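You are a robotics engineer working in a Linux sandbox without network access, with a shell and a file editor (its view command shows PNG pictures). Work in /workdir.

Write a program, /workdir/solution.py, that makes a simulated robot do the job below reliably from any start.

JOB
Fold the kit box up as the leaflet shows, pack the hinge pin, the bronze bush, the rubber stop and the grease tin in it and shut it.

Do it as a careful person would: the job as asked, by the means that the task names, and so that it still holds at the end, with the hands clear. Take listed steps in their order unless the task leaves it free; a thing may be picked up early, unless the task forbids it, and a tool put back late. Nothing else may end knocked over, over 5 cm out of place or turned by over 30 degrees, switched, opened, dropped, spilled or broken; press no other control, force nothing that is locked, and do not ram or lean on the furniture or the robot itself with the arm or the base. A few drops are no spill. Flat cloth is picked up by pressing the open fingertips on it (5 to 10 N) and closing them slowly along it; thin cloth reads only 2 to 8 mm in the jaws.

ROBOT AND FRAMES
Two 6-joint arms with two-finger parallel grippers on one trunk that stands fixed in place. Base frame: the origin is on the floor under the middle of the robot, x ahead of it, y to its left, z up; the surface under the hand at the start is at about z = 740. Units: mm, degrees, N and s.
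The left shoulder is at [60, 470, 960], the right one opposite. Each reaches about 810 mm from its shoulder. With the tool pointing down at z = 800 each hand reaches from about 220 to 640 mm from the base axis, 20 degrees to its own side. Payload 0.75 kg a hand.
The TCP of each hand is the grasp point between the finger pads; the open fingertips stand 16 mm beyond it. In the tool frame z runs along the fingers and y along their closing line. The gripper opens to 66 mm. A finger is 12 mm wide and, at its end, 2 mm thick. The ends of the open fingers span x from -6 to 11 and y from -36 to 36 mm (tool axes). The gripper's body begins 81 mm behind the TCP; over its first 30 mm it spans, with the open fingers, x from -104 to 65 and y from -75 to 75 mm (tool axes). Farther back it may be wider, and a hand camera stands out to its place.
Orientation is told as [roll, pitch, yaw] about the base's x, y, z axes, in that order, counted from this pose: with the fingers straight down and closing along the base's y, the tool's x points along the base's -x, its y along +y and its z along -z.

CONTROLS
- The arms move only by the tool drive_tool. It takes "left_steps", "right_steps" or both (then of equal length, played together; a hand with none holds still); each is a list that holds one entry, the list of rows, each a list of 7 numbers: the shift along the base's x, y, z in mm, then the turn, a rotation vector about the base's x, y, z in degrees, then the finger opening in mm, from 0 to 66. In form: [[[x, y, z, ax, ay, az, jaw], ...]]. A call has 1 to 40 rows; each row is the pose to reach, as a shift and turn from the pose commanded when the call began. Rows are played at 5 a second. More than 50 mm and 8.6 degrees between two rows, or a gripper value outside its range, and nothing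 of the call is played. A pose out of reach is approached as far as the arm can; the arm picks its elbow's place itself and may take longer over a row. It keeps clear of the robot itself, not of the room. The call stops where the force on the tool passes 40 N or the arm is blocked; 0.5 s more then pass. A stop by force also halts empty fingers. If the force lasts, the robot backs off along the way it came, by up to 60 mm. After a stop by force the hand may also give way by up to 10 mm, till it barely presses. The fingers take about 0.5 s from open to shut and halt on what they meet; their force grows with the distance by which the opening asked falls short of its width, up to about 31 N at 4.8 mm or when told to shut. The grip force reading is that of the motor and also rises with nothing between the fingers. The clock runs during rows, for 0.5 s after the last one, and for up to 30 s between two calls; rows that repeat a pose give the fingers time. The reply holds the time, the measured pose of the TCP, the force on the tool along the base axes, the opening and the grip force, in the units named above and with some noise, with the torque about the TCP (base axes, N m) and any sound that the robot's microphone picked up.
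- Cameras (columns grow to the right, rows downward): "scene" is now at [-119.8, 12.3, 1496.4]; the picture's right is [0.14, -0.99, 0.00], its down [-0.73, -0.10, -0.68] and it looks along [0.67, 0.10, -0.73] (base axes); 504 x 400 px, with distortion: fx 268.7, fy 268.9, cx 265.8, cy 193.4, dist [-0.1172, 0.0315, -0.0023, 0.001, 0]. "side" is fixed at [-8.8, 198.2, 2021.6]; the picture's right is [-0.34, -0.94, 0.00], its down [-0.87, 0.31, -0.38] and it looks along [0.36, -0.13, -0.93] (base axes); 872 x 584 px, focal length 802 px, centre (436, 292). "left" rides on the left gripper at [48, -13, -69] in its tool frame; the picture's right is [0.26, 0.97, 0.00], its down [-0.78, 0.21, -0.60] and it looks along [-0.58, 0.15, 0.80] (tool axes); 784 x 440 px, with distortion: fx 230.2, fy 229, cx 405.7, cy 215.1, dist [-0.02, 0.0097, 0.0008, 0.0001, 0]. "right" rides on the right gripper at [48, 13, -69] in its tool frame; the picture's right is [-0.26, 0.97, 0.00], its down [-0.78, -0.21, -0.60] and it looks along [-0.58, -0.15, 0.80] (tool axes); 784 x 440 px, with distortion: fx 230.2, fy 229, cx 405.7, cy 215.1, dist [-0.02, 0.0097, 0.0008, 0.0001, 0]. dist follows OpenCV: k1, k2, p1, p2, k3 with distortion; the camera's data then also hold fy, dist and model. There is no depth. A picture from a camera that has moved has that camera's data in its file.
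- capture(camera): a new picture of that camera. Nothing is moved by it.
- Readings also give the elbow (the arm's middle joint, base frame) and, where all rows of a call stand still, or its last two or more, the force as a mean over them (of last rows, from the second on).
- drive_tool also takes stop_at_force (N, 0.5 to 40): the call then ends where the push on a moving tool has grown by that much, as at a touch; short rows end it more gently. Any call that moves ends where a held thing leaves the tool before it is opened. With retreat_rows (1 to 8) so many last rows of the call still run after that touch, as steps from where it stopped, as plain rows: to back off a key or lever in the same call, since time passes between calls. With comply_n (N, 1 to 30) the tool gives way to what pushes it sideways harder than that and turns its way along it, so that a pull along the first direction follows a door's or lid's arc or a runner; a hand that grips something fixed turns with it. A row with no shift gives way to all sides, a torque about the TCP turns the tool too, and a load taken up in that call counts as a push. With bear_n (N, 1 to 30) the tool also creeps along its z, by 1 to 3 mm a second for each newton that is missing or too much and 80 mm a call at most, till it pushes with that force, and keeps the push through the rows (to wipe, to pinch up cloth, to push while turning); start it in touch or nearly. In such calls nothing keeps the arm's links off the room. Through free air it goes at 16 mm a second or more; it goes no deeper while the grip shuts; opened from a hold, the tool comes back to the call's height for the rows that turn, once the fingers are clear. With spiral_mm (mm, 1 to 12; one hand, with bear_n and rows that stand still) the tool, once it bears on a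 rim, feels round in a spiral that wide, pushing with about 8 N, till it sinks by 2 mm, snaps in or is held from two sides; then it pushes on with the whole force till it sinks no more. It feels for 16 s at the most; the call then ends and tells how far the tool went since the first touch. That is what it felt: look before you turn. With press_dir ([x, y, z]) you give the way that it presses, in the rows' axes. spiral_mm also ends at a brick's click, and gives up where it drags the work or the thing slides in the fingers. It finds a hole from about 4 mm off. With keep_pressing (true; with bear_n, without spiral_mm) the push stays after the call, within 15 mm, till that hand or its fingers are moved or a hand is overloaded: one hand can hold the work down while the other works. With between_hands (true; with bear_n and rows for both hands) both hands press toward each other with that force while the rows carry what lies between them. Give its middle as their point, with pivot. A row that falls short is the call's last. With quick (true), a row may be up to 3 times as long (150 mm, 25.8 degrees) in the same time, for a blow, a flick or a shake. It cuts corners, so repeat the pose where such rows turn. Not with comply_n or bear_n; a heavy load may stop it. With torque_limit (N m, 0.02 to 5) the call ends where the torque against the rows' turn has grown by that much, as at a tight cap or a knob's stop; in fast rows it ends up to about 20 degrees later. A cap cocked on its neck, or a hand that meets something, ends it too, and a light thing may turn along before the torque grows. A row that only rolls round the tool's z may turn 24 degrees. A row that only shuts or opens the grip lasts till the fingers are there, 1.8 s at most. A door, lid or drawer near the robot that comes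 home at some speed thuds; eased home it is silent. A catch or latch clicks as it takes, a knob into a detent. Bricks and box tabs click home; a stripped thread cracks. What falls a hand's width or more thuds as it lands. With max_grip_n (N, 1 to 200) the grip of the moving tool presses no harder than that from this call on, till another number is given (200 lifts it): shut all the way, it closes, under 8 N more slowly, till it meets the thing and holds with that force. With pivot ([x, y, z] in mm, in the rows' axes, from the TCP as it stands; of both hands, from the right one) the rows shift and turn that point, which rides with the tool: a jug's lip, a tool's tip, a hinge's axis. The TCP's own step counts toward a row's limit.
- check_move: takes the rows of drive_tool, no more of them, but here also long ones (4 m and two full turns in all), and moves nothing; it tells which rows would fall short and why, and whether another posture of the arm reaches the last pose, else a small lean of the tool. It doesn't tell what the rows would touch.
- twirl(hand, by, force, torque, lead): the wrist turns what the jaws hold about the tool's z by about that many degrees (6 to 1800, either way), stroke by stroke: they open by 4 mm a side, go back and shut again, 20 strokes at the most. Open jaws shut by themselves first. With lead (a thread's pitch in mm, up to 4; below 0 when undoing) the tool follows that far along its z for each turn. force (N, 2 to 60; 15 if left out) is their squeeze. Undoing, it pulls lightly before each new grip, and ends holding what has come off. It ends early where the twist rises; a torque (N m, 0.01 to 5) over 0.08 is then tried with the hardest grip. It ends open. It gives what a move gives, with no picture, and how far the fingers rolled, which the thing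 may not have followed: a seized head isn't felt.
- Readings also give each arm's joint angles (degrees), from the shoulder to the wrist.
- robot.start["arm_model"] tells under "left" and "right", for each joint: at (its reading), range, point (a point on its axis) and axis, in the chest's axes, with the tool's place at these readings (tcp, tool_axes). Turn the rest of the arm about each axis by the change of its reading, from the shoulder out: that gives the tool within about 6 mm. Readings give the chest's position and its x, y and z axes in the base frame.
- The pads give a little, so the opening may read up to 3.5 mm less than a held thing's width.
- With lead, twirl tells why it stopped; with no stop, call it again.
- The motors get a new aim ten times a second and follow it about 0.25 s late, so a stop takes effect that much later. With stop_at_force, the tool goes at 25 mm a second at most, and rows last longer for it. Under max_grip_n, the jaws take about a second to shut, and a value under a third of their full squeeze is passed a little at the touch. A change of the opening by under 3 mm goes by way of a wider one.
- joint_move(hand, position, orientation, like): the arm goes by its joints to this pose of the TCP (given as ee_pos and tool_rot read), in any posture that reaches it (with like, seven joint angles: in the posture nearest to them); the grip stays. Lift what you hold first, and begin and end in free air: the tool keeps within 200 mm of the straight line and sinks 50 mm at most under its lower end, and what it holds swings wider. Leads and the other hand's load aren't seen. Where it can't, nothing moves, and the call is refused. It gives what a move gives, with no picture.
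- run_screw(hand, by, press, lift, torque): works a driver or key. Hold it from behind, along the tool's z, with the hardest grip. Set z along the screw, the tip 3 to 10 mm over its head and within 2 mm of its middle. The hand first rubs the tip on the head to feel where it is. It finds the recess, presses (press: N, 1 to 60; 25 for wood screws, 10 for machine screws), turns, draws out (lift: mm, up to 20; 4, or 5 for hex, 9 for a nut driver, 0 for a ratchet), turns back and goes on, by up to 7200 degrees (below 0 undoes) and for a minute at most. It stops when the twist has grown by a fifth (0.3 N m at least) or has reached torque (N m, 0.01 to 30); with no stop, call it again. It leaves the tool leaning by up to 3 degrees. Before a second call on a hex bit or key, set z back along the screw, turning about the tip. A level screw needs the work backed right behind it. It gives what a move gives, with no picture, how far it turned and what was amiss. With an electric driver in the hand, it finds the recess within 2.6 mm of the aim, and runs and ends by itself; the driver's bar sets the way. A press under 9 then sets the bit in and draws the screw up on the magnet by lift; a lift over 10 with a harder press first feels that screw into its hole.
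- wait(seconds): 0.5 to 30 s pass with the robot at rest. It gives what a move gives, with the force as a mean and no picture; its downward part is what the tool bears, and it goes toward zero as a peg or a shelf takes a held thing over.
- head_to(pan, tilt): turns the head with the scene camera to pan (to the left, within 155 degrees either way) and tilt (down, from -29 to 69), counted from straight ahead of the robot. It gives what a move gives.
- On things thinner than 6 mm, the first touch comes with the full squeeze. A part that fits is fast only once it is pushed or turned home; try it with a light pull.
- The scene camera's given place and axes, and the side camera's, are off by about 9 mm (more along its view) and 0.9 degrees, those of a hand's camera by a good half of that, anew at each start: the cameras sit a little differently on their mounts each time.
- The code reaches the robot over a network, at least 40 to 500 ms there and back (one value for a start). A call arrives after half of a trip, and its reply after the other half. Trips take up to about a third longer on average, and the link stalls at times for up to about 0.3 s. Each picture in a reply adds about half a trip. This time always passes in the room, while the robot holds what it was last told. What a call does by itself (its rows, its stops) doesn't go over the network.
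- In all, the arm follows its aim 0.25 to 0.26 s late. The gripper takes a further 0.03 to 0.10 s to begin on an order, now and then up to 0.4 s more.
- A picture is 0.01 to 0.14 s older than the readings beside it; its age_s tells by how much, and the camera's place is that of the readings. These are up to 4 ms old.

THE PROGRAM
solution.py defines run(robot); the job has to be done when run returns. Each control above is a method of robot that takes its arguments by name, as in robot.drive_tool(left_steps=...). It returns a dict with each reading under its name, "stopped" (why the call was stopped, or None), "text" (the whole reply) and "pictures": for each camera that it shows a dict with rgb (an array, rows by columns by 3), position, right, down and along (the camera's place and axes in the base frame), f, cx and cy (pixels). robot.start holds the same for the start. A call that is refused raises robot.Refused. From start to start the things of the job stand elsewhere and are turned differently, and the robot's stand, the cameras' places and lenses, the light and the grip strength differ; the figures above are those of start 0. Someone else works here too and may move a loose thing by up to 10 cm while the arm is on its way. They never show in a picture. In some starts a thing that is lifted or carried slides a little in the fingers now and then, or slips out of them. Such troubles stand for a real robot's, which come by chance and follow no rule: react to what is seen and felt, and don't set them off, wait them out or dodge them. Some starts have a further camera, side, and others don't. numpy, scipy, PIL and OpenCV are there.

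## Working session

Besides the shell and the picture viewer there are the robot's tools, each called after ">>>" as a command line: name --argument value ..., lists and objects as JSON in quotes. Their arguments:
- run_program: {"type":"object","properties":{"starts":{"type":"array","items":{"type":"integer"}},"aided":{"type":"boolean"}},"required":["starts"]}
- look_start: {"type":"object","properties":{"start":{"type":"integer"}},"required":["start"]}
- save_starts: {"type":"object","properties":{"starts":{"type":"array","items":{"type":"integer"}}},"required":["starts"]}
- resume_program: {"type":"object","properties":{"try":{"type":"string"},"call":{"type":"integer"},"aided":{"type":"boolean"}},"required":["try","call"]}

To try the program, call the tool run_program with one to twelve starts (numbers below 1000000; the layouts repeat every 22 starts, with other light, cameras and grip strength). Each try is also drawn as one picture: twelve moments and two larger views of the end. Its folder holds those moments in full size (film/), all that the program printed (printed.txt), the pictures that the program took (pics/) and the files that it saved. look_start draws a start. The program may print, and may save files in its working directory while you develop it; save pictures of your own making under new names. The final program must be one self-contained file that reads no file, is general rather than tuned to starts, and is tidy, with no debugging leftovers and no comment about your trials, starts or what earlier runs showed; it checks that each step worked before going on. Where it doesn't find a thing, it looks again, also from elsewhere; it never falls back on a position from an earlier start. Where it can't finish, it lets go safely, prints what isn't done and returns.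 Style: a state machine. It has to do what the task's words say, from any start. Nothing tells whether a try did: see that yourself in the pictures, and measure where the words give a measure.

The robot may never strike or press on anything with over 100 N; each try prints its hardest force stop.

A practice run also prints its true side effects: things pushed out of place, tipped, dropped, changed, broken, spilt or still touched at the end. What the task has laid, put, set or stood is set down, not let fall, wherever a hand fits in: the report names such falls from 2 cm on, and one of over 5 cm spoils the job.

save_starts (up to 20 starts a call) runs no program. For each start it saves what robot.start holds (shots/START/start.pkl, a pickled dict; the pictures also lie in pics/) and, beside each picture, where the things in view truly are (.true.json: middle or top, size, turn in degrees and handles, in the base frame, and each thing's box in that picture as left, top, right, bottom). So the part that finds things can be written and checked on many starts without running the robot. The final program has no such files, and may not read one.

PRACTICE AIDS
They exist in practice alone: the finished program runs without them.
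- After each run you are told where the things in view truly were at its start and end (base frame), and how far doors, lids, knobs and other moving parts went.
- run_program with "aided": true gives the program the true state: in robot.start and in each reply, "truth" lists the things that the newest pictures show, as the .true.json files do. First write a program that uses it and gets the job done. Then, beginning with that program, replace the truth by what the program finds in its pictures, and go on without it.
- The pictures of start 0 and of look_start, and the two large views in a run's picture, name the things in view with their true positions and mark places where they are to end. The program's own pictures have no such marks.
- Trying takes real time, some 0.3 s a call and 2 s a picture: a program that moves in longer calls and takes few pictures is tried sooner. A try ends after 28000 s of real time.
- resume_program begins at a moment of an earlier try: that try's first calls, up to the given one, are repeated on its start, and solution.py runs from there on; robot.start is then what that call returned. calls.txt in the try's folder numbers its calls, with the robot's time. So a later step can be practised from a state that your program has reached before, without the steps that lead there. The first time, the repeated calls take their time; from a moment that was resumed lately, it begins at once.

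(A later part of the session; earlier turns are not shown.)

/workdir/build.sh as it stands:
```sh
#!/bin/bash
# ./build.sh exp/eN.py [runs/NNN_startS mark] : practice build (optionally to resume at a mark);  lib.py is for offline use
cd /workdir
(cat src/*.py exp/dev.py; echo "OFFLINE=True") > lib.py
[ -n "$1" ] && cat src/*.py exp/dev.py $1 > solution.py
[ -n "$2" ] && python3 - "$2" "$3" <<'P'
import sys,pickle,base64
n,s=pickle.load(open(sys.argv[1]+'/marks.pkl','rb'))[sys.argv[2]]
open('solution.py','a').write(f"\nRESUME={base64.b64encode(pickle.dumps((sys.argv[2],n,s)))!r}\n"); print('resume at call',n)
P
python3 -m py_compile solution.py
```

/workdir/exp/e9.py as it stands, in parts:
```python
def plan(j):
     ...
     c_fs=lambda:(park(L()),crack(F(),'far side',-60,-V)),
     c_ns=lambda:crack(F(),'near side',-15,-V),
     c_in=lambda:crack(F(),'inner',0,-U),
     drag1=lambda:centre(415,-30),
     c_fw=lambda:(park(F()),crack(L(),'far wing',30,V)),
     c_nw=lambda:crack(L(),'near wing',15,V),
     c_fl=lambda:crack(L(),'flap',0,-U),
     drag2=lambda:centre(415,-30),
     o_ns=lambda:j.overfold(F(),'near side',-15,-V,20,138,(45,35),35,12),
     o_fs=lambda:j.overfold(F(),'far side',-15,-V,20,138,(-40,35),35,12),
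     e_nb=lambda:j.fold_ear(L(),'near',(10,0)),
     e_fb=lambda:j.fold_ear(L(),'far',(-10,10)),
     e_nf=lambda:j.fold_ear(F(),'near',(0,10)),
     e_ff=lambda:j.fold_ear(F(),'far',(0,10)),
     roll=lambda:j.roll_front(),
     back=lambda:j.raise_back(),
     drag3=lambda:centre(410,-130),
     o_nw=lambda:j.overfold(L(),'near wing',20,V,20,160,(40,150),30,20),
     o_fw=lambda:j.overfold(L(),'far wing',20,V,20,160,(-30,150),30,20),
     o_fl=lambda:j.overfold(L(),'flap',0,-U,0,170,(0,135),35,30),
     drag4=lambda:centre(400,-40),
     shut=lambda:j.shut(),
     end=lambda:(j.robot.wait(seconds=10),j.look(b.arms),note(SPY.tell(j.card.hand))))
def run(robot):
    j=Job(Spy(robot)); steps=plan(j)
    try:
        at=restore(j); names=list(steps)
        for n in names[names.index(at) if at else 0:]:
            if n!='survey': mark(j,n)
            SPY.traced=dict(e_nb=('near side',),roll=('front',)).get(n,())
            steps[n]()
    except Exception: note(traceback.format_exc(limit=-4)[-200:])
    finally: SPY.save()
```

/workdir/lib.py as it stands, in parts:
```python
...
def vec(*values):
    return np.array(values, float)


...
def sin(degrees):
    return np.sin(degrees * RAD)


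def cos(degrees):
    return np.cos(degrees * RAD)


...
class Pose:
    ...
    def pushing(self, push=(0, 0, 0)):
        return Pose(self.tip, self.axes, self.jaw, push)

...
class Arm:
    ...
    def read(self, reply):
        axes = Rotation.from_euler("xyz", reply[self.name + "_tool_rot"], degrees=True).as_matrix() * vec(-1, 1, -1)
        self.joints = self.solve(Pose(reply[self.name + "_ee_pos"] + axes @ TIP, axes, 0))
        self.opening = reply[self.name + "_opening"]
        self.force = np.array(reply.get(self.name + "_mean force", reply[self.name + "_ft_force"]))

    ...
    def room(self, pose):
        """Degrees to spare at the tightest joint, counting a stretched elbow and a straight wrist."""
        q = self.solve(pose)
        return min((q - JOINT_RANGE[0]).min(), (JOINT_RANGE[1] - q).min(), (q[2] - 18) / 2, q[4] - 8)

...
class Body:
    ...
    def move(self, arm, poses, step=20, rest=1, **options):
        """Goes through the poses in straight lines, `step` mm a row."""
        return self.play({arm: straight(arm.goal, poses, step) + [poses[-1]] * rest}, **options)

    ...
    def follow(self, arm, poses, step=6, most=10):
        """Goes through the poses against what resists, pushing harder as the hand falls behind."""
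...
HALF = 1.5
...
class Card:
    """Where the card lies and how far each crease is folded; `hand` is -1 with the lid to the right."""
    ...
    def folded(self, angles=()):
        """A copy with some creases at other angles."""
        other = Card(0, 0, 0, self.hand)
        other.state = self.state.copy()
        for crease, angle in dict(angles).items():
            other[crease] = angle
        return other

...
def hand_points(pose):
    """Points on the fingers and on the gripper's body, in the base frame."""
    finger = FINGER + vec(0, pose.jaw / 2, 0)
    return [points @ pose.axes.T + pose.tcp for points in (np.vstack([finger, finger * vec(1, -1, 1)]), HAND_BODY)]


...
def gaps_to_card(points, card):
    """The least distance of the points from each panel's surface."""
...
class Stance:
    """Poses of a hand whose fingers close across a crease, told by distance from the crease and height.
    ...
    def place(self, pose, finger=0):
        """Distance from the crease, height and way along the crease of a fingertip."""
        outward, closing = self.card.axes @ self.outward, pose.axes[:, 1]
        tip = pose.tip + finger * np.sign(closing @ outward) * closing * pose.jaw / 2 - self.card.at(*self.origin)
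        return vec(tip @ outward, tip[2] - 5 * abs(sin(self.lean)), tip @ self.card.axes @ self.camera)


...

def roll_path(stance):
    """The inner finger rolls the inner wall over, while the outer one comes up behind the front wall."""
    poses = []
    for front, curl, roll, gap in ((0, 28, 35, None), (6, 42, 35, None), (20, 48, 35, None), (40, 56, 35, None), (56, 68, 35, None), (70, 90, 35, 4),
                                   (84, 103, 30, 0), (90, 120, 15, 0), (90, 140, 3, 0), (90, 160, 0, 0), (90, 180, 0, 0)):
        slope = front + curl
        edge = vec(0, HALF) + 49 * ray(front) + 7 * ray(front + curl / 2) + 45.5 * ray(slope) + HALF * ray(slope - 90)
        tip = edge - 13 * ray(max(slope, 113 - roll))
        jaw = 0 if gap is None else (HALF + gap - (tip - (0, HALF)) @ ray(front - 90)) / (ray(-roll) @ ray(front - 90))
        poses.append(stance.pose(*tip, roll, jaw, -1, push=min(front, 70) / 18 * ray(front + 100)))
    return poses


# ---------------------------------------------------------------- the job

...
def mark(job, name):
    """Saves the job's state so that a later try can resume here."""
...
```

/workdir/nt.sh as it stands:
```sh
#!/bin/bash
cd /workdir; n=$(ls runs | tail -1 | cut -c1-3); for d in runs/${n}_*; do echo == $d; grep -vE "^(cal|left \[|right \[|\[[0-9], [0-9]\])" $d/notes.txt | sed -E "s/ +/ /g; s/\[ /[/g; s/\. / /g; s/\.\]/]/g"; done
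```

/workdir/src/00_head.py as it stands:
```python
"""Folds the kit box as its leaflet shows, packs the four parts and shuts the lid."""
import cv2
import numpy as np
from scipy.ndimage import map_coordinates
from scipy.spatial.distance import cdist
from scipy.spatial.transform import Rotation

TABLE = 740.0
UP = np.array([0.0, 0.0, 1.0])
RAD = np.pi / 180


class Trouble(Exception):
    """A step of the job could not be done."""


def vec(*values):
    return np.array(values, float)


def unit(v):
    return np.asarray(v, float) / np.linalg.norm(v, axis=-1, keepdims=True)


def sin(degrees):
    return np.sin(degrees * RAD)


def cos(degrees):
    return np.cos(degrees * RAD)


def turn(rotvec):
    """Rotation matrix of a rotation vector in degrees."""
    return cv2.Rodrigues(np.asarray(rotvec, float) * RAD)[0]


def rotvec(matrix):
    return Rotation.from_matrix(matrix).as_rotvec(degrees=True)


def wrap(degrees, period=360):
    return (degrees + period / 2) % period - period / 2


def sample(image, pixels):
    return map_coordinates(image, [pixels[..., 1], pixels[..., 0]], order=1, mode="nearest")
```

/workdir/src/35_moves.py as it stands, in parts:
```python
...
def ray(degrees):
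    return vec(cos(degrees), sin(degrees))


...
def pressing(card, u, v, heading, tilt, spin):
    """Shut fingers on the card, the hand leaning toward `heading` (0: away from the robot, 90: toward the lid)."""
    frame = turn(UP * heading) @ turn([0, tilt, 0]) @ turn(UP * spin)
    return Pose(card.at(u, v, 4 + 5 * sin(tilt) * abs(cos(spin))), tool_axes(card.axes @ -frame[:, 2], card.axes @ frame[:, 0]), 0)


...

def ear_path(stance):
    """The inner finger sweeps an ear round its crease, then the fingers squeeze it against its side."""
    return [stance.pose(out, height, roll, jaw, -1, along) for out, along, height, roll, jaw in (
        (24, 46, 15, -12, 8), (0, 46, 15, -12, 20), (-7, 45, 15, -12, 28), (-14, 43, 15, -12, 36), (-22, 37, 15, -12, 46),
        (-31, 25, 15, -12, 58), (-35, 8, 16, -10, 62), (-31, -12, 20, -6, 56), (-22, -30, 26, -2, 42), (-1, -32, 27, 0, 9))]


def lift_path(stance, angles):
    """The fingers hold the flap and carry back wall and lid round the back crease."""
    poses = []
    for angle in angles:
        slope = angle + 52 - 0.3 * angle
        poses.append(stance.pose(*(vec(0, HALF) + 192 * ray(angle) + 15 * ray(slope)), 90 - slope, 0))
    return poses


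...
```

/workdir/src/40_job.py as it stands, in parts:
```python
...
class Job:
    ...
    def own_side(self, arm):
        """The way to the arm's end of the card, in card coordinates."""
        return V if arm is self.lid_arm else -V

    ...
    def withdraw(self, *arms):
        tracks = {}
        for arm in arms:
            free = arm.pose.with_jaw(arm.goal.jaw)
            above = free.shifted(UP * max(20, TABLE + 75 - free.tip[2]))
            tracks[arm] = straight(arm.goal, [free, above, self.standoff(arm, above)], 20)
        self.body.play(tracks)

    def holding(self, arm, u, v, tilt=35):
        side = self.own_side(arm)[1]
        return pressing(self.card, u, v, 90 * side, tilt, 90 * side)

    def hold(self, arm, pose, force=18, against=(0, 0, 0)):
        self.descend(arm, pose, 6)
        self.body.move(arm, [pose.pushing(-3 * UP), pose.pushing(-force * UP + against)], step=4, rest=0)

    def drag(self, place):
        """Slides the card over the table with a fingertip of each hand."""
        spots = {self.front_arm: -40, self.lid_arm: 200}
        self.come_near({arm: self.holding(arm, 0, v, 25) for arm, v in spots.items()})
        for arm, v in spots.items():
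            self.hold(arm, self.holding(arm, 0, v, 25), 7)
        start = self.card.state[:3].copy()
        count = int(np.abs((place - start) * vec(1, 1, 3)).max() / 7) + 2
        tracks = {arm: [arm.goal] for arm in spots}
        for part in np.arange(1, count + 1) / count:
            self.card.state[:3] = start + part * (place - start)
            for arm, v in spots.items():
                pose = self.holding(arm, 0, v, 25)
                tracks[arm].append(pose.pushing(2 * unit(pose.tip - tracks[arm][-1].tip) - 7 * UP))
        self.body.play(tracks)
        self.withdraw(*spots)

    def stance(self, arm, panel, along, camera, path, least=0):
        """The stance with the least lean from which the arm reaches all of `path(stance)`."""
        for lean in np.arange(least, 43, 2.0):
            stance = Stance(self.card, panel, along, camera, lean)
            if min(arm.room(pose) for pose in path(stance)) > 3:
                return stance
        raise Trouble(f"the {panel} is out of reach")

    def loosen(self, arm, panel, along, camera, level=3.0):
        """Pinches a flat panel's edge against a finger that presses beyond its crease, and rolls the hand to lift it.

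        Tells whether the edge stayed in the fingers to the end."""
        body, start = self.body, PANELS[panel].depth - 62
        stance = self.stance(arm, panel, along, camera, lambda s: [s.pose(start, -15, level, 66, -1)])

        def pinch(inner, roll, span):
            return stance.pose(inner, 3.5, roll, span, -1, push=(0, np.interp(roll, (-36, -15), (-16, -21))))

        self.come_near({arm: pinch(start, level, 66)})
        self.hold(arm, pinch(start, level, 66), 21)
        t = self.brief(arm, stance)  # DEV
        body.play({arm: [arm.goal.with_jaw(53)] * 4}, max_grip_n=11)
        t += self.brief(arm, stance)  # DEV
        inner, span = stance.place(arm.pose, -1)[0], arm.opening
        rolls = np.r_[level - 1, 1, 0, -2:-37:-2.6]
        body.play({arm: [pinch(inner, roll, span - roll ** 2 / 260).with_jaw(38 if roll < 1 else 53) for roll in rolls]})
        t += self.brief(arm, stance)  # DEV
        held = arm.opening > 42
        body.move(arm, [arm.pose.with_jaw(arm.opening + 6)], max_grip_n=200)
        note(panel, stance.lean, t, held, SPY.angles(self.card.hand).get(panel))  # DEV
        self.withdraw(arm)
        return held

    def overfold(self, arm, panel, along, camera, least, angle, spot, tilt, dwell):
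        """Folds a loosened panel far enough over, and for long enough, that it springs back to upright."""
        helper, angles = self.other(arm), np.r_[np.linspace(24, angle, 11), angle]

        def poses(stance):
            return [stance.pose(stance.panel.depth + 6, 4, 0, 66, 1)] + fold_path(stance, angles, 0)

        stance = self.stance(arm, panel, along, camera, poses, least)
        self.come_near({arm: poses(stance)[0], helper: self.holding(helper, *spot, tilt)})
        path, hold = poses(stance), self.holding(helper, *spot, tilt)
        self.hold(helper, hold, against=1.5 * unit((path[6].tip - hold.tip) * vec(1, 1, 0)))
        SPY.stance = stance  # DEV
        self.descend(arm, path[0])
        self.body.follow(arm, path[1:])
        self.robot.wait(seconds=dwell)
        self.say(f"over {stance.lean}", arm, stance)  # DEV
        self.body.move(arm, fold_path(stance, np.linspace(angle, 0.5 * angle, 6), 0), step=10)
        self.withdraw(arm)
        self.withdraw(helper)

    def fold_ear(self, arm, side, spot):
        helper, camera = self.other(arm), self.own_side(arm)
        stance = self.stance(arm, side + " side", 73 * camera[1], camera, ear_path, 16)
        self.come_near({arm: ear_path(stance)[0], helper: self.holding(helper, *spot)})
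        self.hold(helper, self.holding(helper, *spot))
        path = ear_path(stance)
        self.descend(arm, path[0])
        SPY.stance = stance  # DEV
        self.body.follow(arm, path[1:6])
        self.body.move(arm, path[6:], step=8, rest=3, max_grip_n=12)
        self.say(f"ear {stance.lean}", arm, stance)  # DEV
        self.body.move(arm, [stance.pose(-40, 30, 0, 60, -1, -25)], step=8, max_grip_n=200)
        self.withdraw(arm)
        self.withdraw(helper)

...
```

View /workdir/start0/pics/000_side.png

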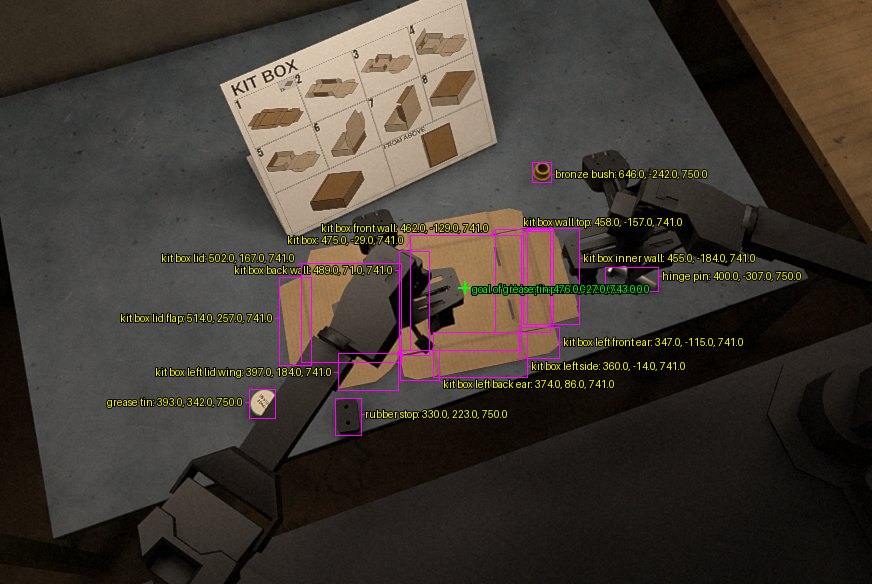

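View /workdir/pics/leaf.png

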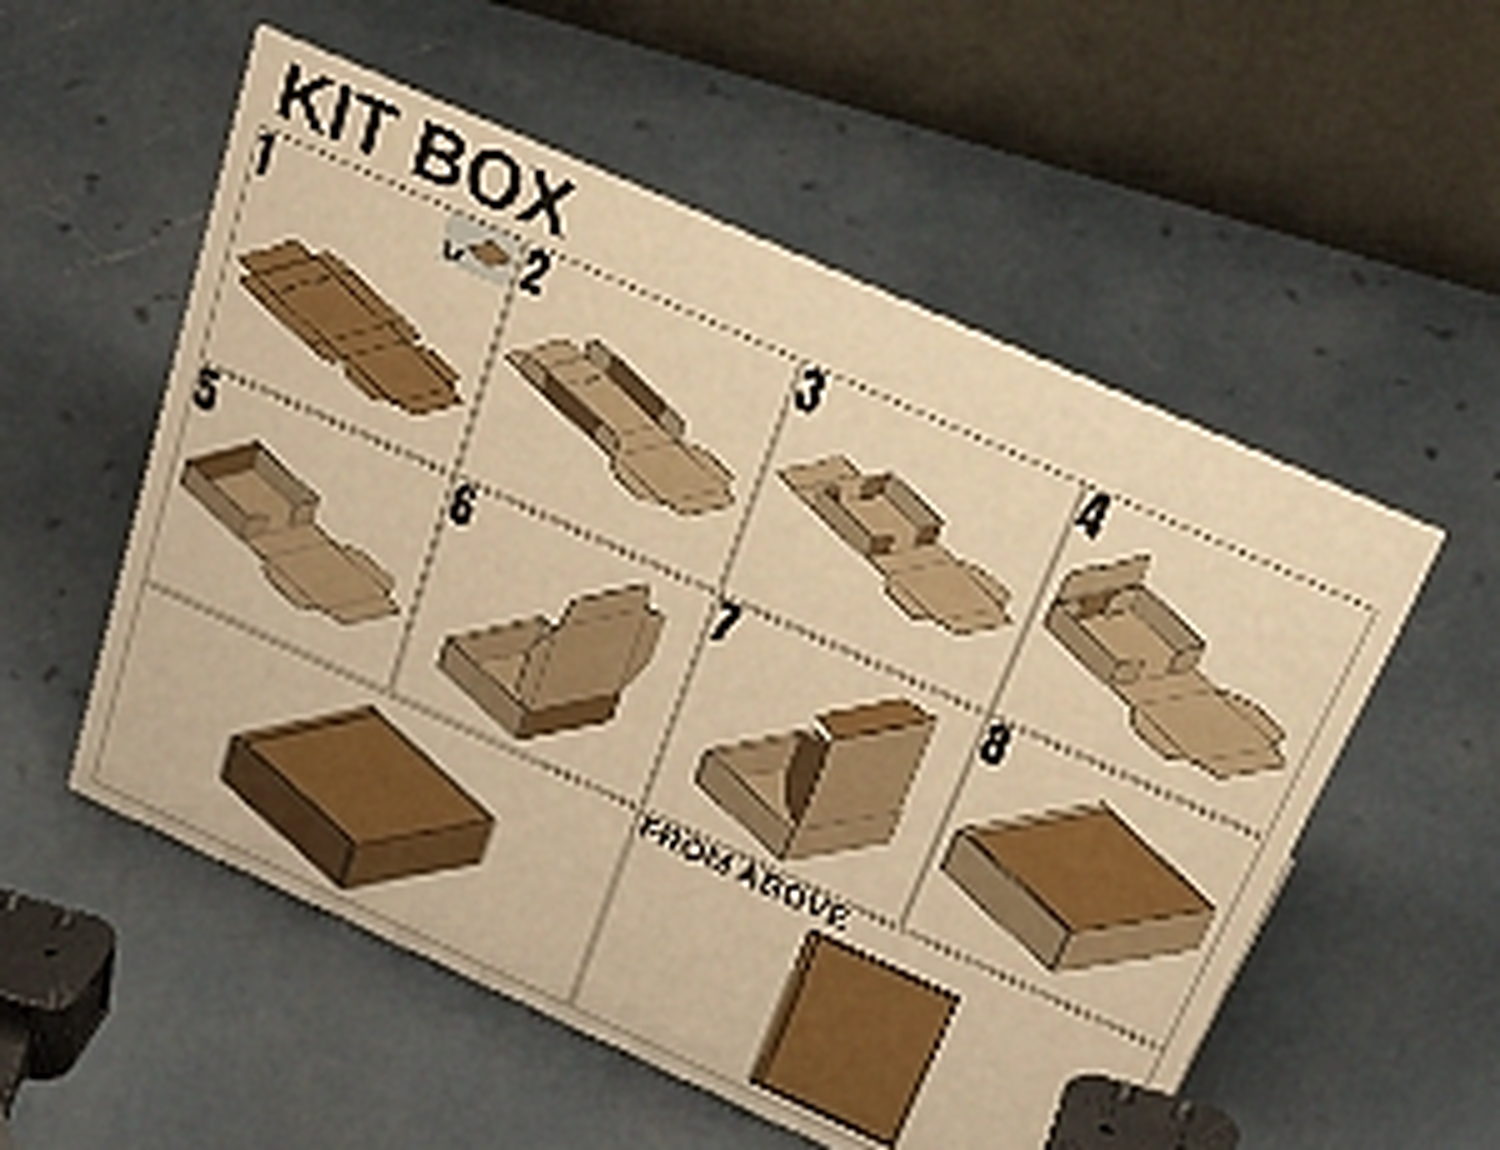

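```bash
cd /workdir && ./build.sh exp/e9.py && time python3 exp/dry.py exp/e9.py
```

```text
drag  room 25 plinth 111 table 60 card 57 hands 186
c_fs  room 6 plinth 89 table 52 card 49 hands 290
c_ns  room 15 plinth 37 table 52 card 49 hands 236
c_in  room 18 plinth 104 table 52 card 49 hands 287
drag1  room 25 plinth 111 table 60 card 50 hands 181
c_fw  room 17 plinth 89 table 52 card 49 hands 300
c_nw  room 22 plinth 54 table 52 card 49 hands 331
c_fl  room 21 plinth 119 table 52 card 49 hands 333
o_ns over 20.0 room 16 plinth 46 table 40 card 35 hands 38
o_fs over 20.0 room 4 plinth 118 table 40 card 5 l[-40, 35, 4] hands 24
e_nb ear 16.0 room 23 plinth 61 table 40 card 35 hands 24
e_fb ear 20.0 room 3 plinth 104 table 40 card 29 hands 21
e_nf ear 16.0 room 18 plinth 61 table 40 card 2 l[0, 10, 4] hands 32
e_ff ear 16.0 room 14 plinth 104 table 40 card 2 l[0, 10, 4] hands 18
roll squeezed room 22 plinth 175 table 39 card 19 hands 27
back gripped room -3 l[0, 112, 204] plinth 169 table 44 card 14 hands 59
drag3  room 25 plinth 170 table 60 card 2 l[2, 244, 4] hands 186
o_nw over 20.0 room 13 plinth 54 table 51 card 2 l[-89, 217, 10] hands 33
o_fw over 20.0 room 15 plinth 128 table 51 card 2 l[89, 217, 10] hands 9 l[32, 217, 13]
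o_fl over 0.0 room 21 plinth 155 table 40 card 6 r[0, 135, 4] hands 2 l[0, 216, 13]
drag4  room 24 plinth 160 table 60 card 0 l[4, 168, 4] hands 155
shut shut room 11 plinth 156 table 34 card 26 hands 15
real	0m5.188s
user	0m5.316s
sys	0m0.052s
```

```bash
cd /workdir && python3 - <<'P'
import re
s=open('src/40_job.py').read()
s=s.replace('''    def hold(self, arm, pose, force=18''','''    def steadying(self, arm, u, v, path, angles=()):
        """A pose that presses on the card near (u, v), clear of its raised panels and of the other hand's path."""
        side, card = self.own_side(arm)[1], self.card.folded(angles)
        if v > 76:
            card = card.folded({"back": 0, "lid": 0})
        worker = cKDTree(np.vstack([points for pose in path for points in hand_points(pose)]))
        best = (-np.inf, None)
        for du, dv, heading, tilt in product((-20, 0, 20), (-25, 0, 25), (70, 90, 110), (20, 28, 35, 42)):
            pose = pressing(card, u + du, v + dv, heading * side, tilt, 90 * side)
            points = np.vstack(hand_points(pose))
            raised = [gap for name, gap in gaps_to_card(points[points[:, 2] > TABLE + 20], card).items()]
            clear = min(worker.query(points, distance_upper_bound=40)[0].min() - 10, *raised, 3 * arm.room(pose), 14)
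            score = clear - np.hypot(du, dv) / 10 - abs(heading - 90) / 30 - tilt / 30
            best = max(best, (score, pose), key=lambda entry: entry[0])
        return best[1]

    def hold(self, arm, pose, force=18''')
s=s.replace('''angle, spot, tilt, dwell):''','''angle, spot, dwell):''')
s=s.replace('''helper: self.holding(helper, *spot, tilt)})
        path, hold = poses(stance), self.holding(helper, *spot, tilt)
''','''helper: self.holding(helper, *spot)})
        path = poses(stance)
        hold = self.steadying(helper, *spot, path, {panel: angle})
''')
s=s.replace('''        self.hold(helper, self.holding(helper, *spot))
        path = ear_path(stance)
''','''        path = ear_path(stance)
        self.hold(helper, self.steadying(helper, *spot, path))
''')
s=s.replace("spots = {self.front_arm: -40, self.lid_arm: 200}","spots = {self.front_arm: -30, self.lid_arm: 170}")
open('src/40_job.py','w').write(s)
s=open('src/00_head.py').read()
s=s.replace("import cv2\n","from itertools import product\n\nimport cv2\n").replace("from scipy.spatial.distance","from scipy.spatial import cKDTree\nfrom scipy.spatial.distance")
open('src/00_head.py','w').write(s)
s=open('src/35_moves.py').read()
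s=s.replace("slope = angle + 52 - 0.3 * angle","slope = 52 + 0.55 * angle")
open('src/35_moves.py','w').write(s)
s=open('exp/e9.py').read()
s=s.replace("),35,12)","),12)").replace("),30,20)","),20)").replace("),35,30)","),30)")
s=s.replace("            if n!='survey': mark(j,n)\n","            if n!='survey': mark(j,n)\n            if n==UNTIL: break\n")
s+="UNTIL='back'\n"
open('exp/e9.py','w').write(s)
P
./build.sh exp/e9.py runs/023_start10 drag2 && time python3 exp/dry.py exp/e9.py | tail -16
```

```text
resume at call 171
c_nw  room 22 plinth 54 table 52 card 49 hands 331
c_fl  room 21 plinth 119 table 52 card 49 hands 333
o_ns over 20.0 room 14 plinth 46 table 54 card 43 hands 24
o_fs over 20.0 room 4 plinth 118 table 26 card 23 hands 24
e_nb ear 16.0 room 23 plinth 61 table 40 card 35 hands 24
e_fb ear 20.0 room 3 plinth 104 table 26 card 23 hands 33
e_nf ear 16.0 room 18 plinth 61 table 69 card 19 hands 28
e_ff ear 16.0 room 14 plinth 104 table 40 card 16 hands 33
roll squeezed room 22 plinth 175 table 39 card 19 hands 27
back gripped room -3 l[0, 84, 208] plinth 169 table 44 card 14 hands 83
drag3  room 24 plinth 170 table 60 card -1 l[1, 182, 4] hands 146
o_nw over 20.0 room 9 plinth 54 table 60 card 2 l[-89, 217, 10] hands 24
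o_fw over 20.0 room 15 plinth 120 table 54 card 2 l[89, 217, 10] hands 20
o_fl over 0.0 room 21 plinth 145 table 40 card 19 hands 23
drag4  room 24 plinth 160 table 60 card -1 l[0, 170, 4] hands 140
shut shut room 11 plinth 156 table 34 card 26 hands 15
real	0m6.593s
user	0m6.720s
sys	0m0.048s
```

>>> resume_program --try "023_start10" --call 171 --aided true

```text
start 10: the program ran to its end; ended at 486 s after 92 calls; force stops 1, the hardest at 40 N; side effects: kit box is still touched; kit box right back ear is still touched; picture: runs/024_start10/film.png
truly, at the start (base frame, mm): kit box middle [398.0, -78.0, 741.0], turned -6.0 degrees; hinge pin middle [347.0, -432.0, 750.0], turned -134.0 degrees; kit box inside top [398.0, -76.0, 743.0], turned -6.0 degrees; bronze bush middle [675.0, -194.0, 750.0], turned -173.0 degrees; rubber stop middle [344.0, 301.0, 750.0], turned -116.0 degrees; grease tin middle [472.0, 345.0, 750.0], turned 21.0 degrees; kit box left lid wing middle [314.0, 132.0, 741.0], turned to 0.0 degrees (shut 90.0, open 0.0); kit box lid middle [419.0, 118.0, 741.0], turned to 0.0 degrees (shut 90.0, open 0.0); kit box left back ear middle [293.0, 34.0, 741.0], turned to 0.0 degrees (shut 90.0, open 0.0); kit box back wall middle [409.0, 23.0, 741.0], turned to -0.0 degrees (shut 90.0, open 0.0); kit box lid flap middle [428.0, 209.0, 741.0], turned to 0.0 degrees (shut 90.0, open 0.0); kit box left front ear middle [272.0, -168.0, 741.0], turned to -0.0 degrees (shut 90.0, open 0.0); kit box front wall middle [388.0, -179.0, 741.0], turned to -0.0 degrees (shut 90.0, open 0.0); kit box wall top middle [385.0, -206.0, 741.0], turned to -0.0 degrees (shut 90.0, open 0.0); kit box left side middle [283.0, -66.0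, 741.0], turned to 0.0 degrees (shut 90.0, open 0.0); kit box inner wall middle [382.0, -234.0, 741.0], turned to -0.0 degrees (shut 90.0, open 0.0)
truly, at the end (base frame, mm): kit box middle [439.0, -55.0, 741.0], turned -1.0 degrees; hinge pin middle [347.0, -432.0, 750.0], turned -134.0 degrees; kit box inside top [439.0, -53.0, 743.0], turned -1.0 degrees; bronze bush middle [675.0, -194.0, 750.0], turned -173.0 degrees; rubber stop middle [344.0, 301.0, 750.0], turned -116.0 degrees; grease tin middle [472.0, 345.0, 750.0], turned 21.0 degrees; kit box right back ear middle [519.0, 3.0, 773.0], turned to 118.0 degrees (shut 90.0, open 0.0); kit box right side middle [540.0, -57.0, 764.0], turned to 67.7 degrees (shut 90.0, open 0.0); kit box left side middle [344.0, -53.0, 766.0], turned to 81.8 degrees (shut 90.0, open 0.0); kit box back wall middle [442.0, 46.0, 742.0], turned to 0.1 degrees (shut 90.0, open 0.0); kit box front wall middle [437.0, -156.0, 742.0], turned to 0.7 degrees (shut 90.0, open 0.0); kit box wall top middle [436.0, -184.0, 742.0], turned to 1.8 degrees (shut 90.0, open 0.0); kit box left back ear middle [350.0, 48.0, 766.0], turned to 7.8 degrees (shut 90.0, open 0.0); kit box left front ear middle [341.0, -155.0, 766.0], turned to -1.3 degrees (shut 90.0, open 0.0); kit box right lid wing middle [548.0, 143.0, 750.0], turned to 27.4 degrees (shut 90.0, open 0.0); kit box right front ear middle [538.0, -160.0, 764.0], turned to -1.2 degrees (shut 90.0, open 0.0)
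truly, parts that move: kit box left lid wing turns from 90 (shut) to 0 (open) degrees: 0 at the start, 0 to 77.1 on the way, 36.2 at the end; kit box lid turns from 90 (shut) to 0 (open) degrees: 0 at the start, -0.2 to 8.8 on the way, -0.1 at the end; kit box left back ear turns from 90 (shut) to 0 (open) degrees: 0 at the start, -6.6 to 20.6 on the way, 7.8 at the end; kit box back wall turns from 90 (shut) to 0 (open) degrees: -0 at the start, -11.4 to 0.2 on the way, 0.1 at the end; kit box lid flap turns from 90 (shut) to 0 (open) degrees: 0 at the start, 0 to 49.2 on the way, 20.9 at the end; kit box left front ear turns from 90 (shut) to 0 (open) degrees: -0 at the start, -6.6 to 0.1 on the way, -1.3 at the end; kit box front wall turns from 90 (shut) to 0 (open) degrees: -0 at the start, -0.3 to 2.4 on the way, 0.7 at the end; kit box wall top turns from 90 (shut) to 0 (open) degrees: -0 at the start, -0.1 to 14.2 on the way, 1.8 at the end
```

```bash
cd /workdir && ./nt.sh
```

```text
== runs/024_start10
== drag2 @171 t=0 #171 box 430,-48,-2 fw=29 flap=21 inner=8 nw=36 rim=2
== o_ns @185 t=344.9 #185 box 418,-36,-1 fw=29 flap=21 inner=8 nw=36 rim=2
over 20.0 [-89 24 1] j66 m[0 1 1] #204 box 417,-35,-1 fs=15 nbe=-7 nfe=-7 ns=138
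== o_fs @207 t=389.8 #207 box 417,-35,-1 fs=15 fw=29 inner=8 ns=82 rim=2
over 20.0 [-89 25 0] j66 m[-0 0 -1] #226 box 418,-36,-1 fs=134 nbe=-1
== e_nb @229 t=432.5 #229 box 418,-36,-1 fs=80 inner=8 ns=82 rim=2
  [23 18 49] j19 m[4 -3 1] p[0 0 0] #238 box 418,-36,-1 nbe=18 ns=96
  [23 19 48] j27 m[3 -3 2] p[1 -1 -0] #239 box 418,-36,-1 TILT 1 back=-4 lid=3 ns=107
  [24 20 47] j34 m[3 -4 3] p[2 -3 -0] #240 box 419,-36,-1 TILT 2 back=-8 front=2 lid=6 ns=114
  [22 22 42] j45 m[-0 -5 3] p[3 -4 1] #241 box 426,-40,-3 TILT 2 ns=117
  [21 26 31] j56 m[-3 -7 1] p[3 -5 2] #242 box 432,-45,-4 TILT 3 back=-11 lid=9 nbe=21 nfe=-3 ns=123
ear 16.0 [-18 18 -8] j9 m[-17 -23 9] #243 box 440,-54,-3 back=-2 nbe=16 ns=102
== e_fb @246 t=461.8 #246 box 443,-56,-3 fs=80 inner=8 nbe=8 ns=82 nw=36 rim=2
 !call 263: left hand out of reach, approached as far as the arm can: row 7 (row 7: joint 2 at its end (1 is at the shoulder); short by 5.0 mm and 1.0 degrees)
 !call 263: stopped in row 8 (left hand): the force on the tool passed its limit at 40 N (the readings are from after the stop); the commanded pose is now the measured one
f s.abort and (r['stopped'] or 'out of reach' in r['text']): raise RuntimeError('stop')
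 ^^^^^^^^^^^^^^^^^^^^^^^^^^
RuntimeError: stop
```

```bash
cd /workdir && python3 - <<'P'
import re
s=open('src/35_moves.py').read()
a=s.index("def ear_path"); b=s.index("def lift_path")
s=s[:a]+'''def ear_path(stance):
    """The outer fingertip sweeps an ear round its crease, low down, so that the side wall hardly gives way."""
    poses = [stance.pose(20, 16, 3, 66, 1, 44)]
    for angle in (0, 12, 25, 45, 70, 95, 120, 142, 158, 158):
        out, along = vec(3, 0) + 44 * ray(90 + angle) + (2 + 5 * sin(angle)) * ray(angle)
        pose = stance.pose(out, 16, np.interp(angle, (30, 120), (3, -14)), np.interp(angle, (0, 45, 95, 140), (62, 36, 26, 0)), 1, along)
        poses.append(pose.pushing(-1.2 * stance.card.axes @ (stance.outward * cos(angle) + stance.camera * sin(angle))))
    return poses


'''+s[b:]
open('src/35_moves.py','w').write(s)
s=open('src/40_job.py').read()
a=s.index("        self.body.follow(arm, path[1:6])"); b=s.index("        self.withdraw(arm)",a)
s=s[:a]+'''        self.body.follow(arm, path[1:])
        self.say(f"ear {stance.lean}", arm, stance)  # DEV
        self.body.move(arm, path[:-5:-1], step=10, rest=0)
'''+s[b:]
s=s.replace("camera, ear_path, 16)","camera, ear_path, 22)")
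open('src/40_job.py','w').write(s)
P
./build.sh exp/e9.py runs/024_start10 e_nb && python3 exp/dry.py exp/e9.py e_nb e_fb e_nf e_ff | grep ^e_; tail -3 runs/024_start10/calls.txt | cut -c1-100
```

```text
resume at call 229
e_nb ear 22.0 room 18 plinth 75 table 26 card 22 hands 24
e_fb ear 22.0 room 10 plinth 158 table 26 card 21 hands 24
e_nf ear 22.0 room 15 plinth 75 table 26 card 15 hands 36
e_ff ear 22.0 room 18 plinth 163 table 26 card 15 hands 37
261 482.0 s drive_tool
262 483.4 s drive_tool
263 485.9 s drive_tool
```

>>> resume_program --try "024_start10" --call 229 --aided true

```text
start 10: the program ran to its end; ended at 587 s after 96 calls; force stops 1, the hardest at 41 N; side effects: kit box is still touched; kit box front is still touched; kit box inner is still touched; picture: runs/025_start10/film.png
truly, at the start (base frame, mm): kit box middle [398.0, -78.0, 741.0], turned -6.0 degrees; hinge pin middle [347.0, -432.0, 750.0], turned -134.0 degrees; kit box inside top [398.0, -76.0, 743.0], turned -6.0 degrees; bronze bush middle [675.0, -194.0, 750.0], turned -173.0 degrees; rubber stop middle [344.0, 301.0, 750.0], turned -116.0 degrees; grease tin middle [472.0, 345.0, 750.0], turned 21.0 degrees; kit box left lid wing middle [314.0, 132.0, 741.0], turned to 0.0 degrees (shut 90.0, open 0.0); kit box lid middle [419.0, 118.0, 741.0], turned to 0.0 degrees (shut 90.0, open 0.0); kit box left back ear middle [293.0, 34.0, 741.0], turned to 0.0 degrees (shut 90.0, open 0.0); kit box back wall middle [409.0, 23.0, 741.0], turned to -0.0 degrees (shut 90.0, open 0.0); kit box lid flap middle [428.0, 209.0, 741.0], turned to 0.0 degrees (shut 90.0, open 0.0); kit box left front ear middle [272.0, -168.0, 741.0], turned to -0.0 degrees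 (shut 90.0, open 0.0); kit box front wall middle [388.0, -179.0, 741.0], turned to -0.0 degrees (shut 90.0, open 0.0); kit box wall top middle [385.0, -206.0, 741.0], turned to -0.0 degrees (shut 90.0, open 0.0); kit box left side middle [283.0, -66.0, 741.0], turned to 0.0 degrees (shut 90.0, open 0.0); kit box inner wall middle [382.0, -234.0, 741.0], turned to -0.0 degrees (shut 90.0, open 0.0)
truly, at the end (base frame, mm): kit box middle [420.0, -34.0, 741.0], turned 0.0 degrees; hinge pin middle [347.0, -432.0, 750.0], turned -134.0 degrees; kit box inside top [420.0, -33.0, 743.0], turned 0.0 degrees; bronze bush middle [675.0, -194.0, 750.0], turned -173.0 degrees; rubber stop middle [344.0, 301.0, 750.0], turned -116.0 degrees; grease tin middle [472.0, 345.0, 750.0], turned 21.0 degrees; kit box inner wall middle [420.0, -81.0, 799.0], turned to 64.9 degrees (shut 90.0, open 0.0); kit box wall top middle [420.0, -106.0, 794.0], turned to 14.3 degrees (shut 90.0, open 0.0); kit box front wall middle [420.0, -109.0, 766.0], turned to 94.4 degrees (shut 90.0, open 0.0); kit box back wall middle [420.0, 67.0, 742.0], turned to 0.2 degrees (shut 90.0, open 0.0); kit box right back ear middle [491.0, 40.0, 772.0], turned to 86.9 degrees (shut 90.0, open 0.0); kit box left front ear middle [349.0, -97.0, 772.0], turned to 111.1 degrees (shut 90.0, open 0.0); kit box right front ear middle [491.0, -97.0, 772.0], turned to 111.0 degrees (shut 90.0, open 0.0); kit box left back ear middle [349.0, 40.0, 772.0], turned to 87.6 degrees (shut 90.0, open 0.0); kit box right side middle [517.0, -34.0, 765.0], turned to 76.1 degrees (shut 90.0, open 0.0); kit box left side middle [323.0, -34.0, 765.0], turned to 76.1 degrees (shut 90.0, open 0.0)
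truly, parts that move: kit box left lid wing turns from 90 (shut) to 0 (open) degrees: 0 at the start, 0 to 36.3 on the way, 36.2 at the end; kit box lid turns from 90 (shut) to 0 (open) degrees: 0 at the start, -0.1 to 0.1 on the way, -0.1 at the end; kit box left back ear turns from 90 (shut) to 0 (open) degrees: 0 at the start, -6.6 to 160.8 on the way, 87.6 at the end; kit box back wall turns from 90 (shut) to 0 (open) degrees: -0 at the start, -0.1 to 0.2 on the way, 0.2 at the end; kit box lid flap turns from 90 (shut) to 0 (open) degrees: 0 at the start, 0 to 21 on the way, 21 at the end; kit box left front ear turns from 90 (shut) to 0 (open) degrees: -0 at the start, -6.6 to 159 on the way, 111.1 at the end; kit box front wall turns from 90 (shut) to 0 (open) degrees: -0 at the start, -0.1 to 94.4 on the way, 94.4 at the end; kit box wall top turns from 90 (shut) to 0 (open) degrees: -0 at the start, -0 to 15.9 on the way, 14.3 at the end
```

```bash
cd /workdir && ./nt.sh
```

```text
== runs/025_start10
== e_nb @229 t=0 #229 box 418,-36,-1 fs=80 inner=8 ns=82 rim=2
  [-1 17 46] j62 m[-6 -2 -1] p[1 -0 0] #237 box 418,-36,-1 nbe=8 nw=36
  [-5 16 45] j55 m[-2 -1 -0] p[0 -0 -0] #238 box 418,-36,-1 nbe=13
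  [-12 16 41] j48 m[-0 1 0] p[0 -1 -0] #239 box 418,-36,-1 nbe=24
  [-23 16 35] j37 m[1 1 -0] p[-0 -1 0] #240 box 418,-36,-1 nbe=43
  [-33 17 19] j32 m[3 3 -1] p[-0 -1 -0] #241 box 418,-36,-1 nbe=70
  [-38 15 1] j26 m[4 2 1] p[-1 -1 -1] #242 box 418,-36,-1 nbe=98
  [-36 16 -19] j12 m[2 2 -0] p[-1 -1 -0] #243 box 418,-36,-1 nbe=124 ns=79
  [-27 15 -33] j0 m[1 1 1] p[-1 0 -0] #244 box 418,-36,-1 nbe=144
  [-16 13 -38] j0 m[1 -2 3] p[-1 1 1] #245 box 418,-36,-1 nbe=159
  [-15 14 -38] j0 m[3 -1 2] p[-2 1 2] #246 box 418,-36,-1 nbe=161
ear 22.0 [-15 14 -38] j0 m[3 -1 2] #246 box 418,-36,-1 
== e_fb @249 t=465.4 #249 box 418,-36,-1 fs=80 inner=8 nbe=88 ns=75 nw=36 rim=2
ear 22.0 [-14 17 -38] j0 m[-3 -1 -1] #269 box 418,-36,-1 fbe=160 fs=75
== e_nf @272 t=499.9 #272 box 418,-36,-1 fbe=87 fw=29 inner=8 nbe=88 rim=2
ear 22.0 [-17 16 -40] j0 m[0 -0 0] #288 box 419,-36,-1 fs=69 nfe=159
== e_ff @291 t=531.7 #291 box 419,-36,-1 fbe=87 fs=69 inner=8 nbe=88 nfe=88 ns=73 rim=2
ear 22.0 [-15 17 -39] j0 m[-3 1 -1] #307 box 419,-36,-1 ffe=158 fs=74
== roll @310 t=561.5 #310 box 419,-36,-1 fbe=87 ffe=86 fs=72 inner=8 nbe=88 nfe=88 rim=2
  [103 1 1] j0 m[1 4 2] p[0 0 0] #317 box 419,-36,-1 
  [102 5 0] j0 m[0 8 5] p[1 2 0] #318 box 419,-36,-1 inner=11
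  [87 31 -2] j0 m[-2 4 -2] p[2 4 2] #319 box 420,-35,0 inner=32 rim=16
  [62 54 -2] j0 m[-2 -4 -2] p[3 6 1] #320 box 420,-35,0 front=14 inner=50
  [32 76 -0] j0 m[-0 -7 -4] p[1 5 2] #321 box 420,-35,0 front=40
  [5 81 0] j0 m[0 -6 -4] p[-0 4 1] #322 box 420,-35,0 front=59 inner=52
  [9 47 3] j45 m[4 -11 -6] p[-1 3 -1] #323 box 420,-35,0 ffe=88 front=80 inner=58
  [-2 40 4] j44 m[4 -7 -9] p[-1 0 -4] #324 box 420,-35,0 ffe=108 fs=75 front=94 inner=60 nfe=106 ns=76
 !call 325: stopped in row 2 (right hand): the force on the tool passed its limit at 41 N (the readings are from after the stop); the commanded pose is now the measured one
f s.abort and (r['stopped'] or 'out of reach' in r['text']): raise RuntimeError('stop')
 ^^^^^^^^^^^^^^^^^^^^^^^^^^
RuntimeError: stop
```

```bash
cd /workdir && python3 - <<'P'
import re
s=open('src/35_moves.py').read()
a=s.index("def roll_path")
s=s[:a]+'''def roll_path(stance):
    """The inner finger rolls the inner wall over and draws the front wall against the outer finger."""
    poses = []
    for front, curl, roll, wall in ((0, 28, 35, None), (6, 45, 35, None), (20, 58, 35, None), (40, 64, 35, None),
                                    (56, 68, 35, 45), (66, 78, 35, 60), (73, 90, 35, 74), (78, 102, 33, 82),
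                                    (80, 115, 24, 86), (82, 130, 12, 88), (85, 148, 3, 89), (88, 165, 0, 90), (90, 178, 0, 90)):
        slope = front + curl
        edge = vec(0, HALF) + 49 * ray(front) + 7 * ray(front + curl / 2) + 45.5 * ray(slope) + HALF * ray(slope - 90)
        tip = edge - 13 * ray(max(slope, 113 - roll))
        jaw = 0 if wall is None else (HALF - (tip - (0, HALF)) @ ray(wall - 90)) / (ray(-roll) @ ray(wall - 90))
        push = np.interp(slope, (120, 170), (-1.2, 0)), np.interp(slope, (50, 120, 165), (2, 0, -6))
        poses.append(stance.pose(*tip, roll, jaw, -1, push=push))
    return poses
'''
open('src/35_moves.py','w').write(s)
s=open('src/40_job.py').read()
s=s.replace("path[:-5:-1]","path[:-7:-1]")
open('src/40_job.py','w').write(s)
P
sed -i "s/e_nb=('near side',),//" exp/e9.py
./build.sh exp/e9.py runs/025_start10 roll && python3 exp/dry.py exp/e9.py roll | grep ^roll; python3 - <<'P'
from lib import *
st=Stance(Card(415,-30,0,1),'front',0,-U,0)
print([(st.place(p,-1)[:2].round().tolist(),st.place(p,1)[:2].round().tolist(),round(p.jaw)) for p in roll_path(st)])
P
```

```text
resume at call 310
roll squeezed room 22 plinth 175 table 39 card 19 hands 29
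[([94.0, 11.0], [94.0, 11.0], 0), ([82.0, 32.0], [82.0, 32.0], 0), ([59.0, 55.0], [59.0, 55.0], 0), ([33.0, 72.0], [33.0, 72.0], 0), ([10.0, 77.0], [50.0, 49.0], 48), ([-7.0, 73.0], [29.0, 48.0], 44), ([-20.0, 65.0], [13.0, 42.0], 40), ([-27.0, 56.0], [6.0, 35.0], 39), ([-28.0, 48.0], [4.0, 33.0], 35), ([-27.0, 38.0], [3.0, 32.0], 31), ([-23.0, 28.0], [2.0, 26.0], 25), ([-16.0, 21.0], [2.0, 21.0], 18), ([-10.0, 18.0], [2.0, 18.0], 11)]
```

>>> resume_program --try "025_start10" --call 310 --aided true

```text
start 10: the program ran to its end; ended at 591 s after 18 calls; force stops 1, the hardest at 40 N; side effects: kit box is still touched; kit box front is still touched; kit box inner is still touched; picture: runs/026_start10/film.png
truly, at the start (base frame, mm): kit box middle [398.0, -78.0, 741.0], turned -6.0 degrees; hinge pin middle [347.0, -432.0, 750.0], turned -134.0 degrees; kit box inside top [398.0, -76.0, 743.0], turned -6.0 degrees; bronze bush middle [675.0, -194.0, 750.0], turned -173.0 degrees; rubber stop middle [344.0, 301.0, 750.0], turned -116.0 degrees; grease tin middle [472.0, 345.0, 750.0], turned 21.0 degrees; kit box left lid wing middle [314.0, 132.0, 741.0], turned to 0.0 degrees (shut 90.0, open 0.0); kit box lid middle [419.0, 118.0, 741.0], turned to 0.0 degrees (shut 90.0, open 0.0); kit box left back ear middle [293.0, 34.0, 741.0], turned to 0.0 degrees (shut 90.0, open 0.0); kit box back wall middle [409.0, 23.0, 741.0], turned to -0.0 degrees (shut 90.0, open 0.0); kit box lid flap middle [428.0, 209.0, 741.0], turned to 0.0 degrees (shut 90.0, open 0.0); kit box left front ear middle [272.0, -168.0, 741.0], turned to -0.0 degrees (shut 90.0, open 0.0); kit box front wall middle [388.0, -179.0, 741.0], turned to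 -0.0 degrees (shut 90.0, open 0.0); kit box wall top middle [385.0, -206.0, 741.0], turned to -0.0 degrees (shut 90.0, open 0.0); kit box left side middle [283.0, -66.0, 741.0], turned to 0.0 degrees (shut 90.0, open 0.0); kit box inner wall middle [382.0, -234.0, 741.0], turned to -0.0 degrees (shut 90.0, open 0.0)
truly, at the end (base frame, mm): kit box middle [420.0, -35.0, 741.0], turned 0.0 degrees; hinge pin middle [347.0, -432.0, 750.0], turned -134.0 degrees; kit box inside top [420.0, -33.0, 743.0], turned 0.0 degrees; bronze bush middle [675.0, -194.0, 750.0], turned -173.0 degrees; rubber stop middle [344.0, 301.0, 750.0], turned -116.0 degrees; grease tin middle [472.0, 345.0, 750.0], turned 21.0 degrees; kit box inner wall middle [420.0, -83.0, 793.0], turned to 83.4 degrees (shut 90.0, open 0.0); kit box wall top middle [420.0, -108.0, 794.0], turned to 11.8 degrees (shut 90.0, open 0.0); kit box front wall middle [420.0, -110.0, 766.0], turned to 93.1 degrees (shut 90.0, open 0.0); kit box back wall middle [420.0, 67.0, 742.0], turned to 0.1 degrees (shut 90.0, open 0.0); kit box right back ear middle [487.0, 40.0, 769.0], turned to 86.9 degrees (shut 90.0, open 0.0); kit box right front ear middle [490.0, -92.0, 769.0], turned to 122.8 degrees (shut 90.0, open 0.0); kit box left back ear middle [352.0, 40.0, 769.0], turned to 87.7 degrees (shut 90.0, open 0.0); kit box left front ear middle [350.0, -92.0, 769.0], turned to 123.4 degrees (shut 90.0, open 0.0); kit box right side middle [515.0, -35.0, 766.0], turned to 82.7 degrees (shut 90.0, open 0.0); kit box left side middle [325.0, -35.0, 766.0], turned to 82.7 degrees (shut 90.0, open 0.0)
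truly, parts that move: kit box left lid wing turns from 90 (shut) to 0 (open) degrees: 0 at the start, 0 to 36.2 on the way, 36.2 at the end; kit box lid turns from 90 (shut) to 0 (open) degrees: 0 at the start, -0.1 to 0 on the way, -0.1 at the end; kit box left back ear turns from 90 (shut) to 0 (open) degrees: 0 at the start, -1.2 to 160.8 on the way, 87.7 at the end; kit box back wall turns from 90 (shut) to 0 (open) degrees: -0 at the start, -0 to 0.1 on the way, 0.1 at the end; kit box lid flap turns from 90 (shut) to 0 (open) degrees: 0 at the start, 0 to 0 on the way, 0 at the end; kit box left front ear turns from 90 (shut) to 0 (open) degrees: -0 at the start, -1.2 to 159 on the way, 123.4 at the end; kit box front wall turns from 90 (shut) to 0 (open) degrees: -0 at the start, -0 to 93.4 on the way, 93.1 at the end; kit box wall top turns from 90 (shut) to 0 (open) degrees: -0 at the start, -0 to 15.6 on the way, 11.8 at the end
```

```bash
cd /workdir && ./nt.sh
```

```text
== runs/026_start10
== roll @310 t=0 #310 box 419,-36,-1 fbe=87 ffe=86 fs=72 inner=8 nbe=88 nfe=88 rim=2
  [103 2 1] j0 m[1 4 1] p[0 0 0] #317 box 419,-36,-1 ns=73
  [102 7 -0] j0 m[-0 8 4] p[1 3 1] #318 box 419,-36,-1 inner=12
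  [80 37 -3] j0 m[-3 -2 -5] p[3 5 2] #319 box 420,-35,0 inner=43 rim=16
  [58 54 -2] j0 m[-2 -1 1] p[3 5 -2] #320 box 420,-35,0 front=16 inner=53
  [31 73 -0] j0 m[-0 -3 -1] p[1 4 -0] #321 box 420,-35,0 front=42 inner=51
  [45 53 0] j48 m[0 -5 -3] p[0 2 -1] #322 box 420,-35,0 front=58 inner=55
  [29 43 1] j44 m[1 0 5] p[-0 1 -5] #323 box 420,-35,0 front=60 inner=77
  [17 40 1] j41 m[1 4 2] p[-1 -1 -4] #324 box 420,-35,0 ffe=93 front=67 inner=84 nfe=90 rim=14
  [6 36 1] j42 m[1 -1 -2] p[-0 0 -4] #325 box 420,-35,0 ffe=113 fs=75 front=81 nfe=109 ns=76
  [-0 37 0] j39 m[0 -6 -5] p[0 1 -6] #326 box 420,-35,0 ffe=129 fs=81 front=92 nfe=125 ns=81 rim=11
  [-2 44 -0] j35 m[-0 -6 -13] p[0 -0 -7] #327 box 420,-35,0 ffe=132 fs=83 front=93 nfe=128 ns=83
 !call 328: stopped in row 2 (right hand): the force on the tool passed its limit at 40 N (the readings are from after the stop); the commanded pose is now the measured one
f s.abort and (r['stopped'] or 'out of reach' in r['text']): raise RuntimeError('stop')
 ^^^^^^^^^^^^^^^^^^^^^^^^^^
RuntimeError: stop
```

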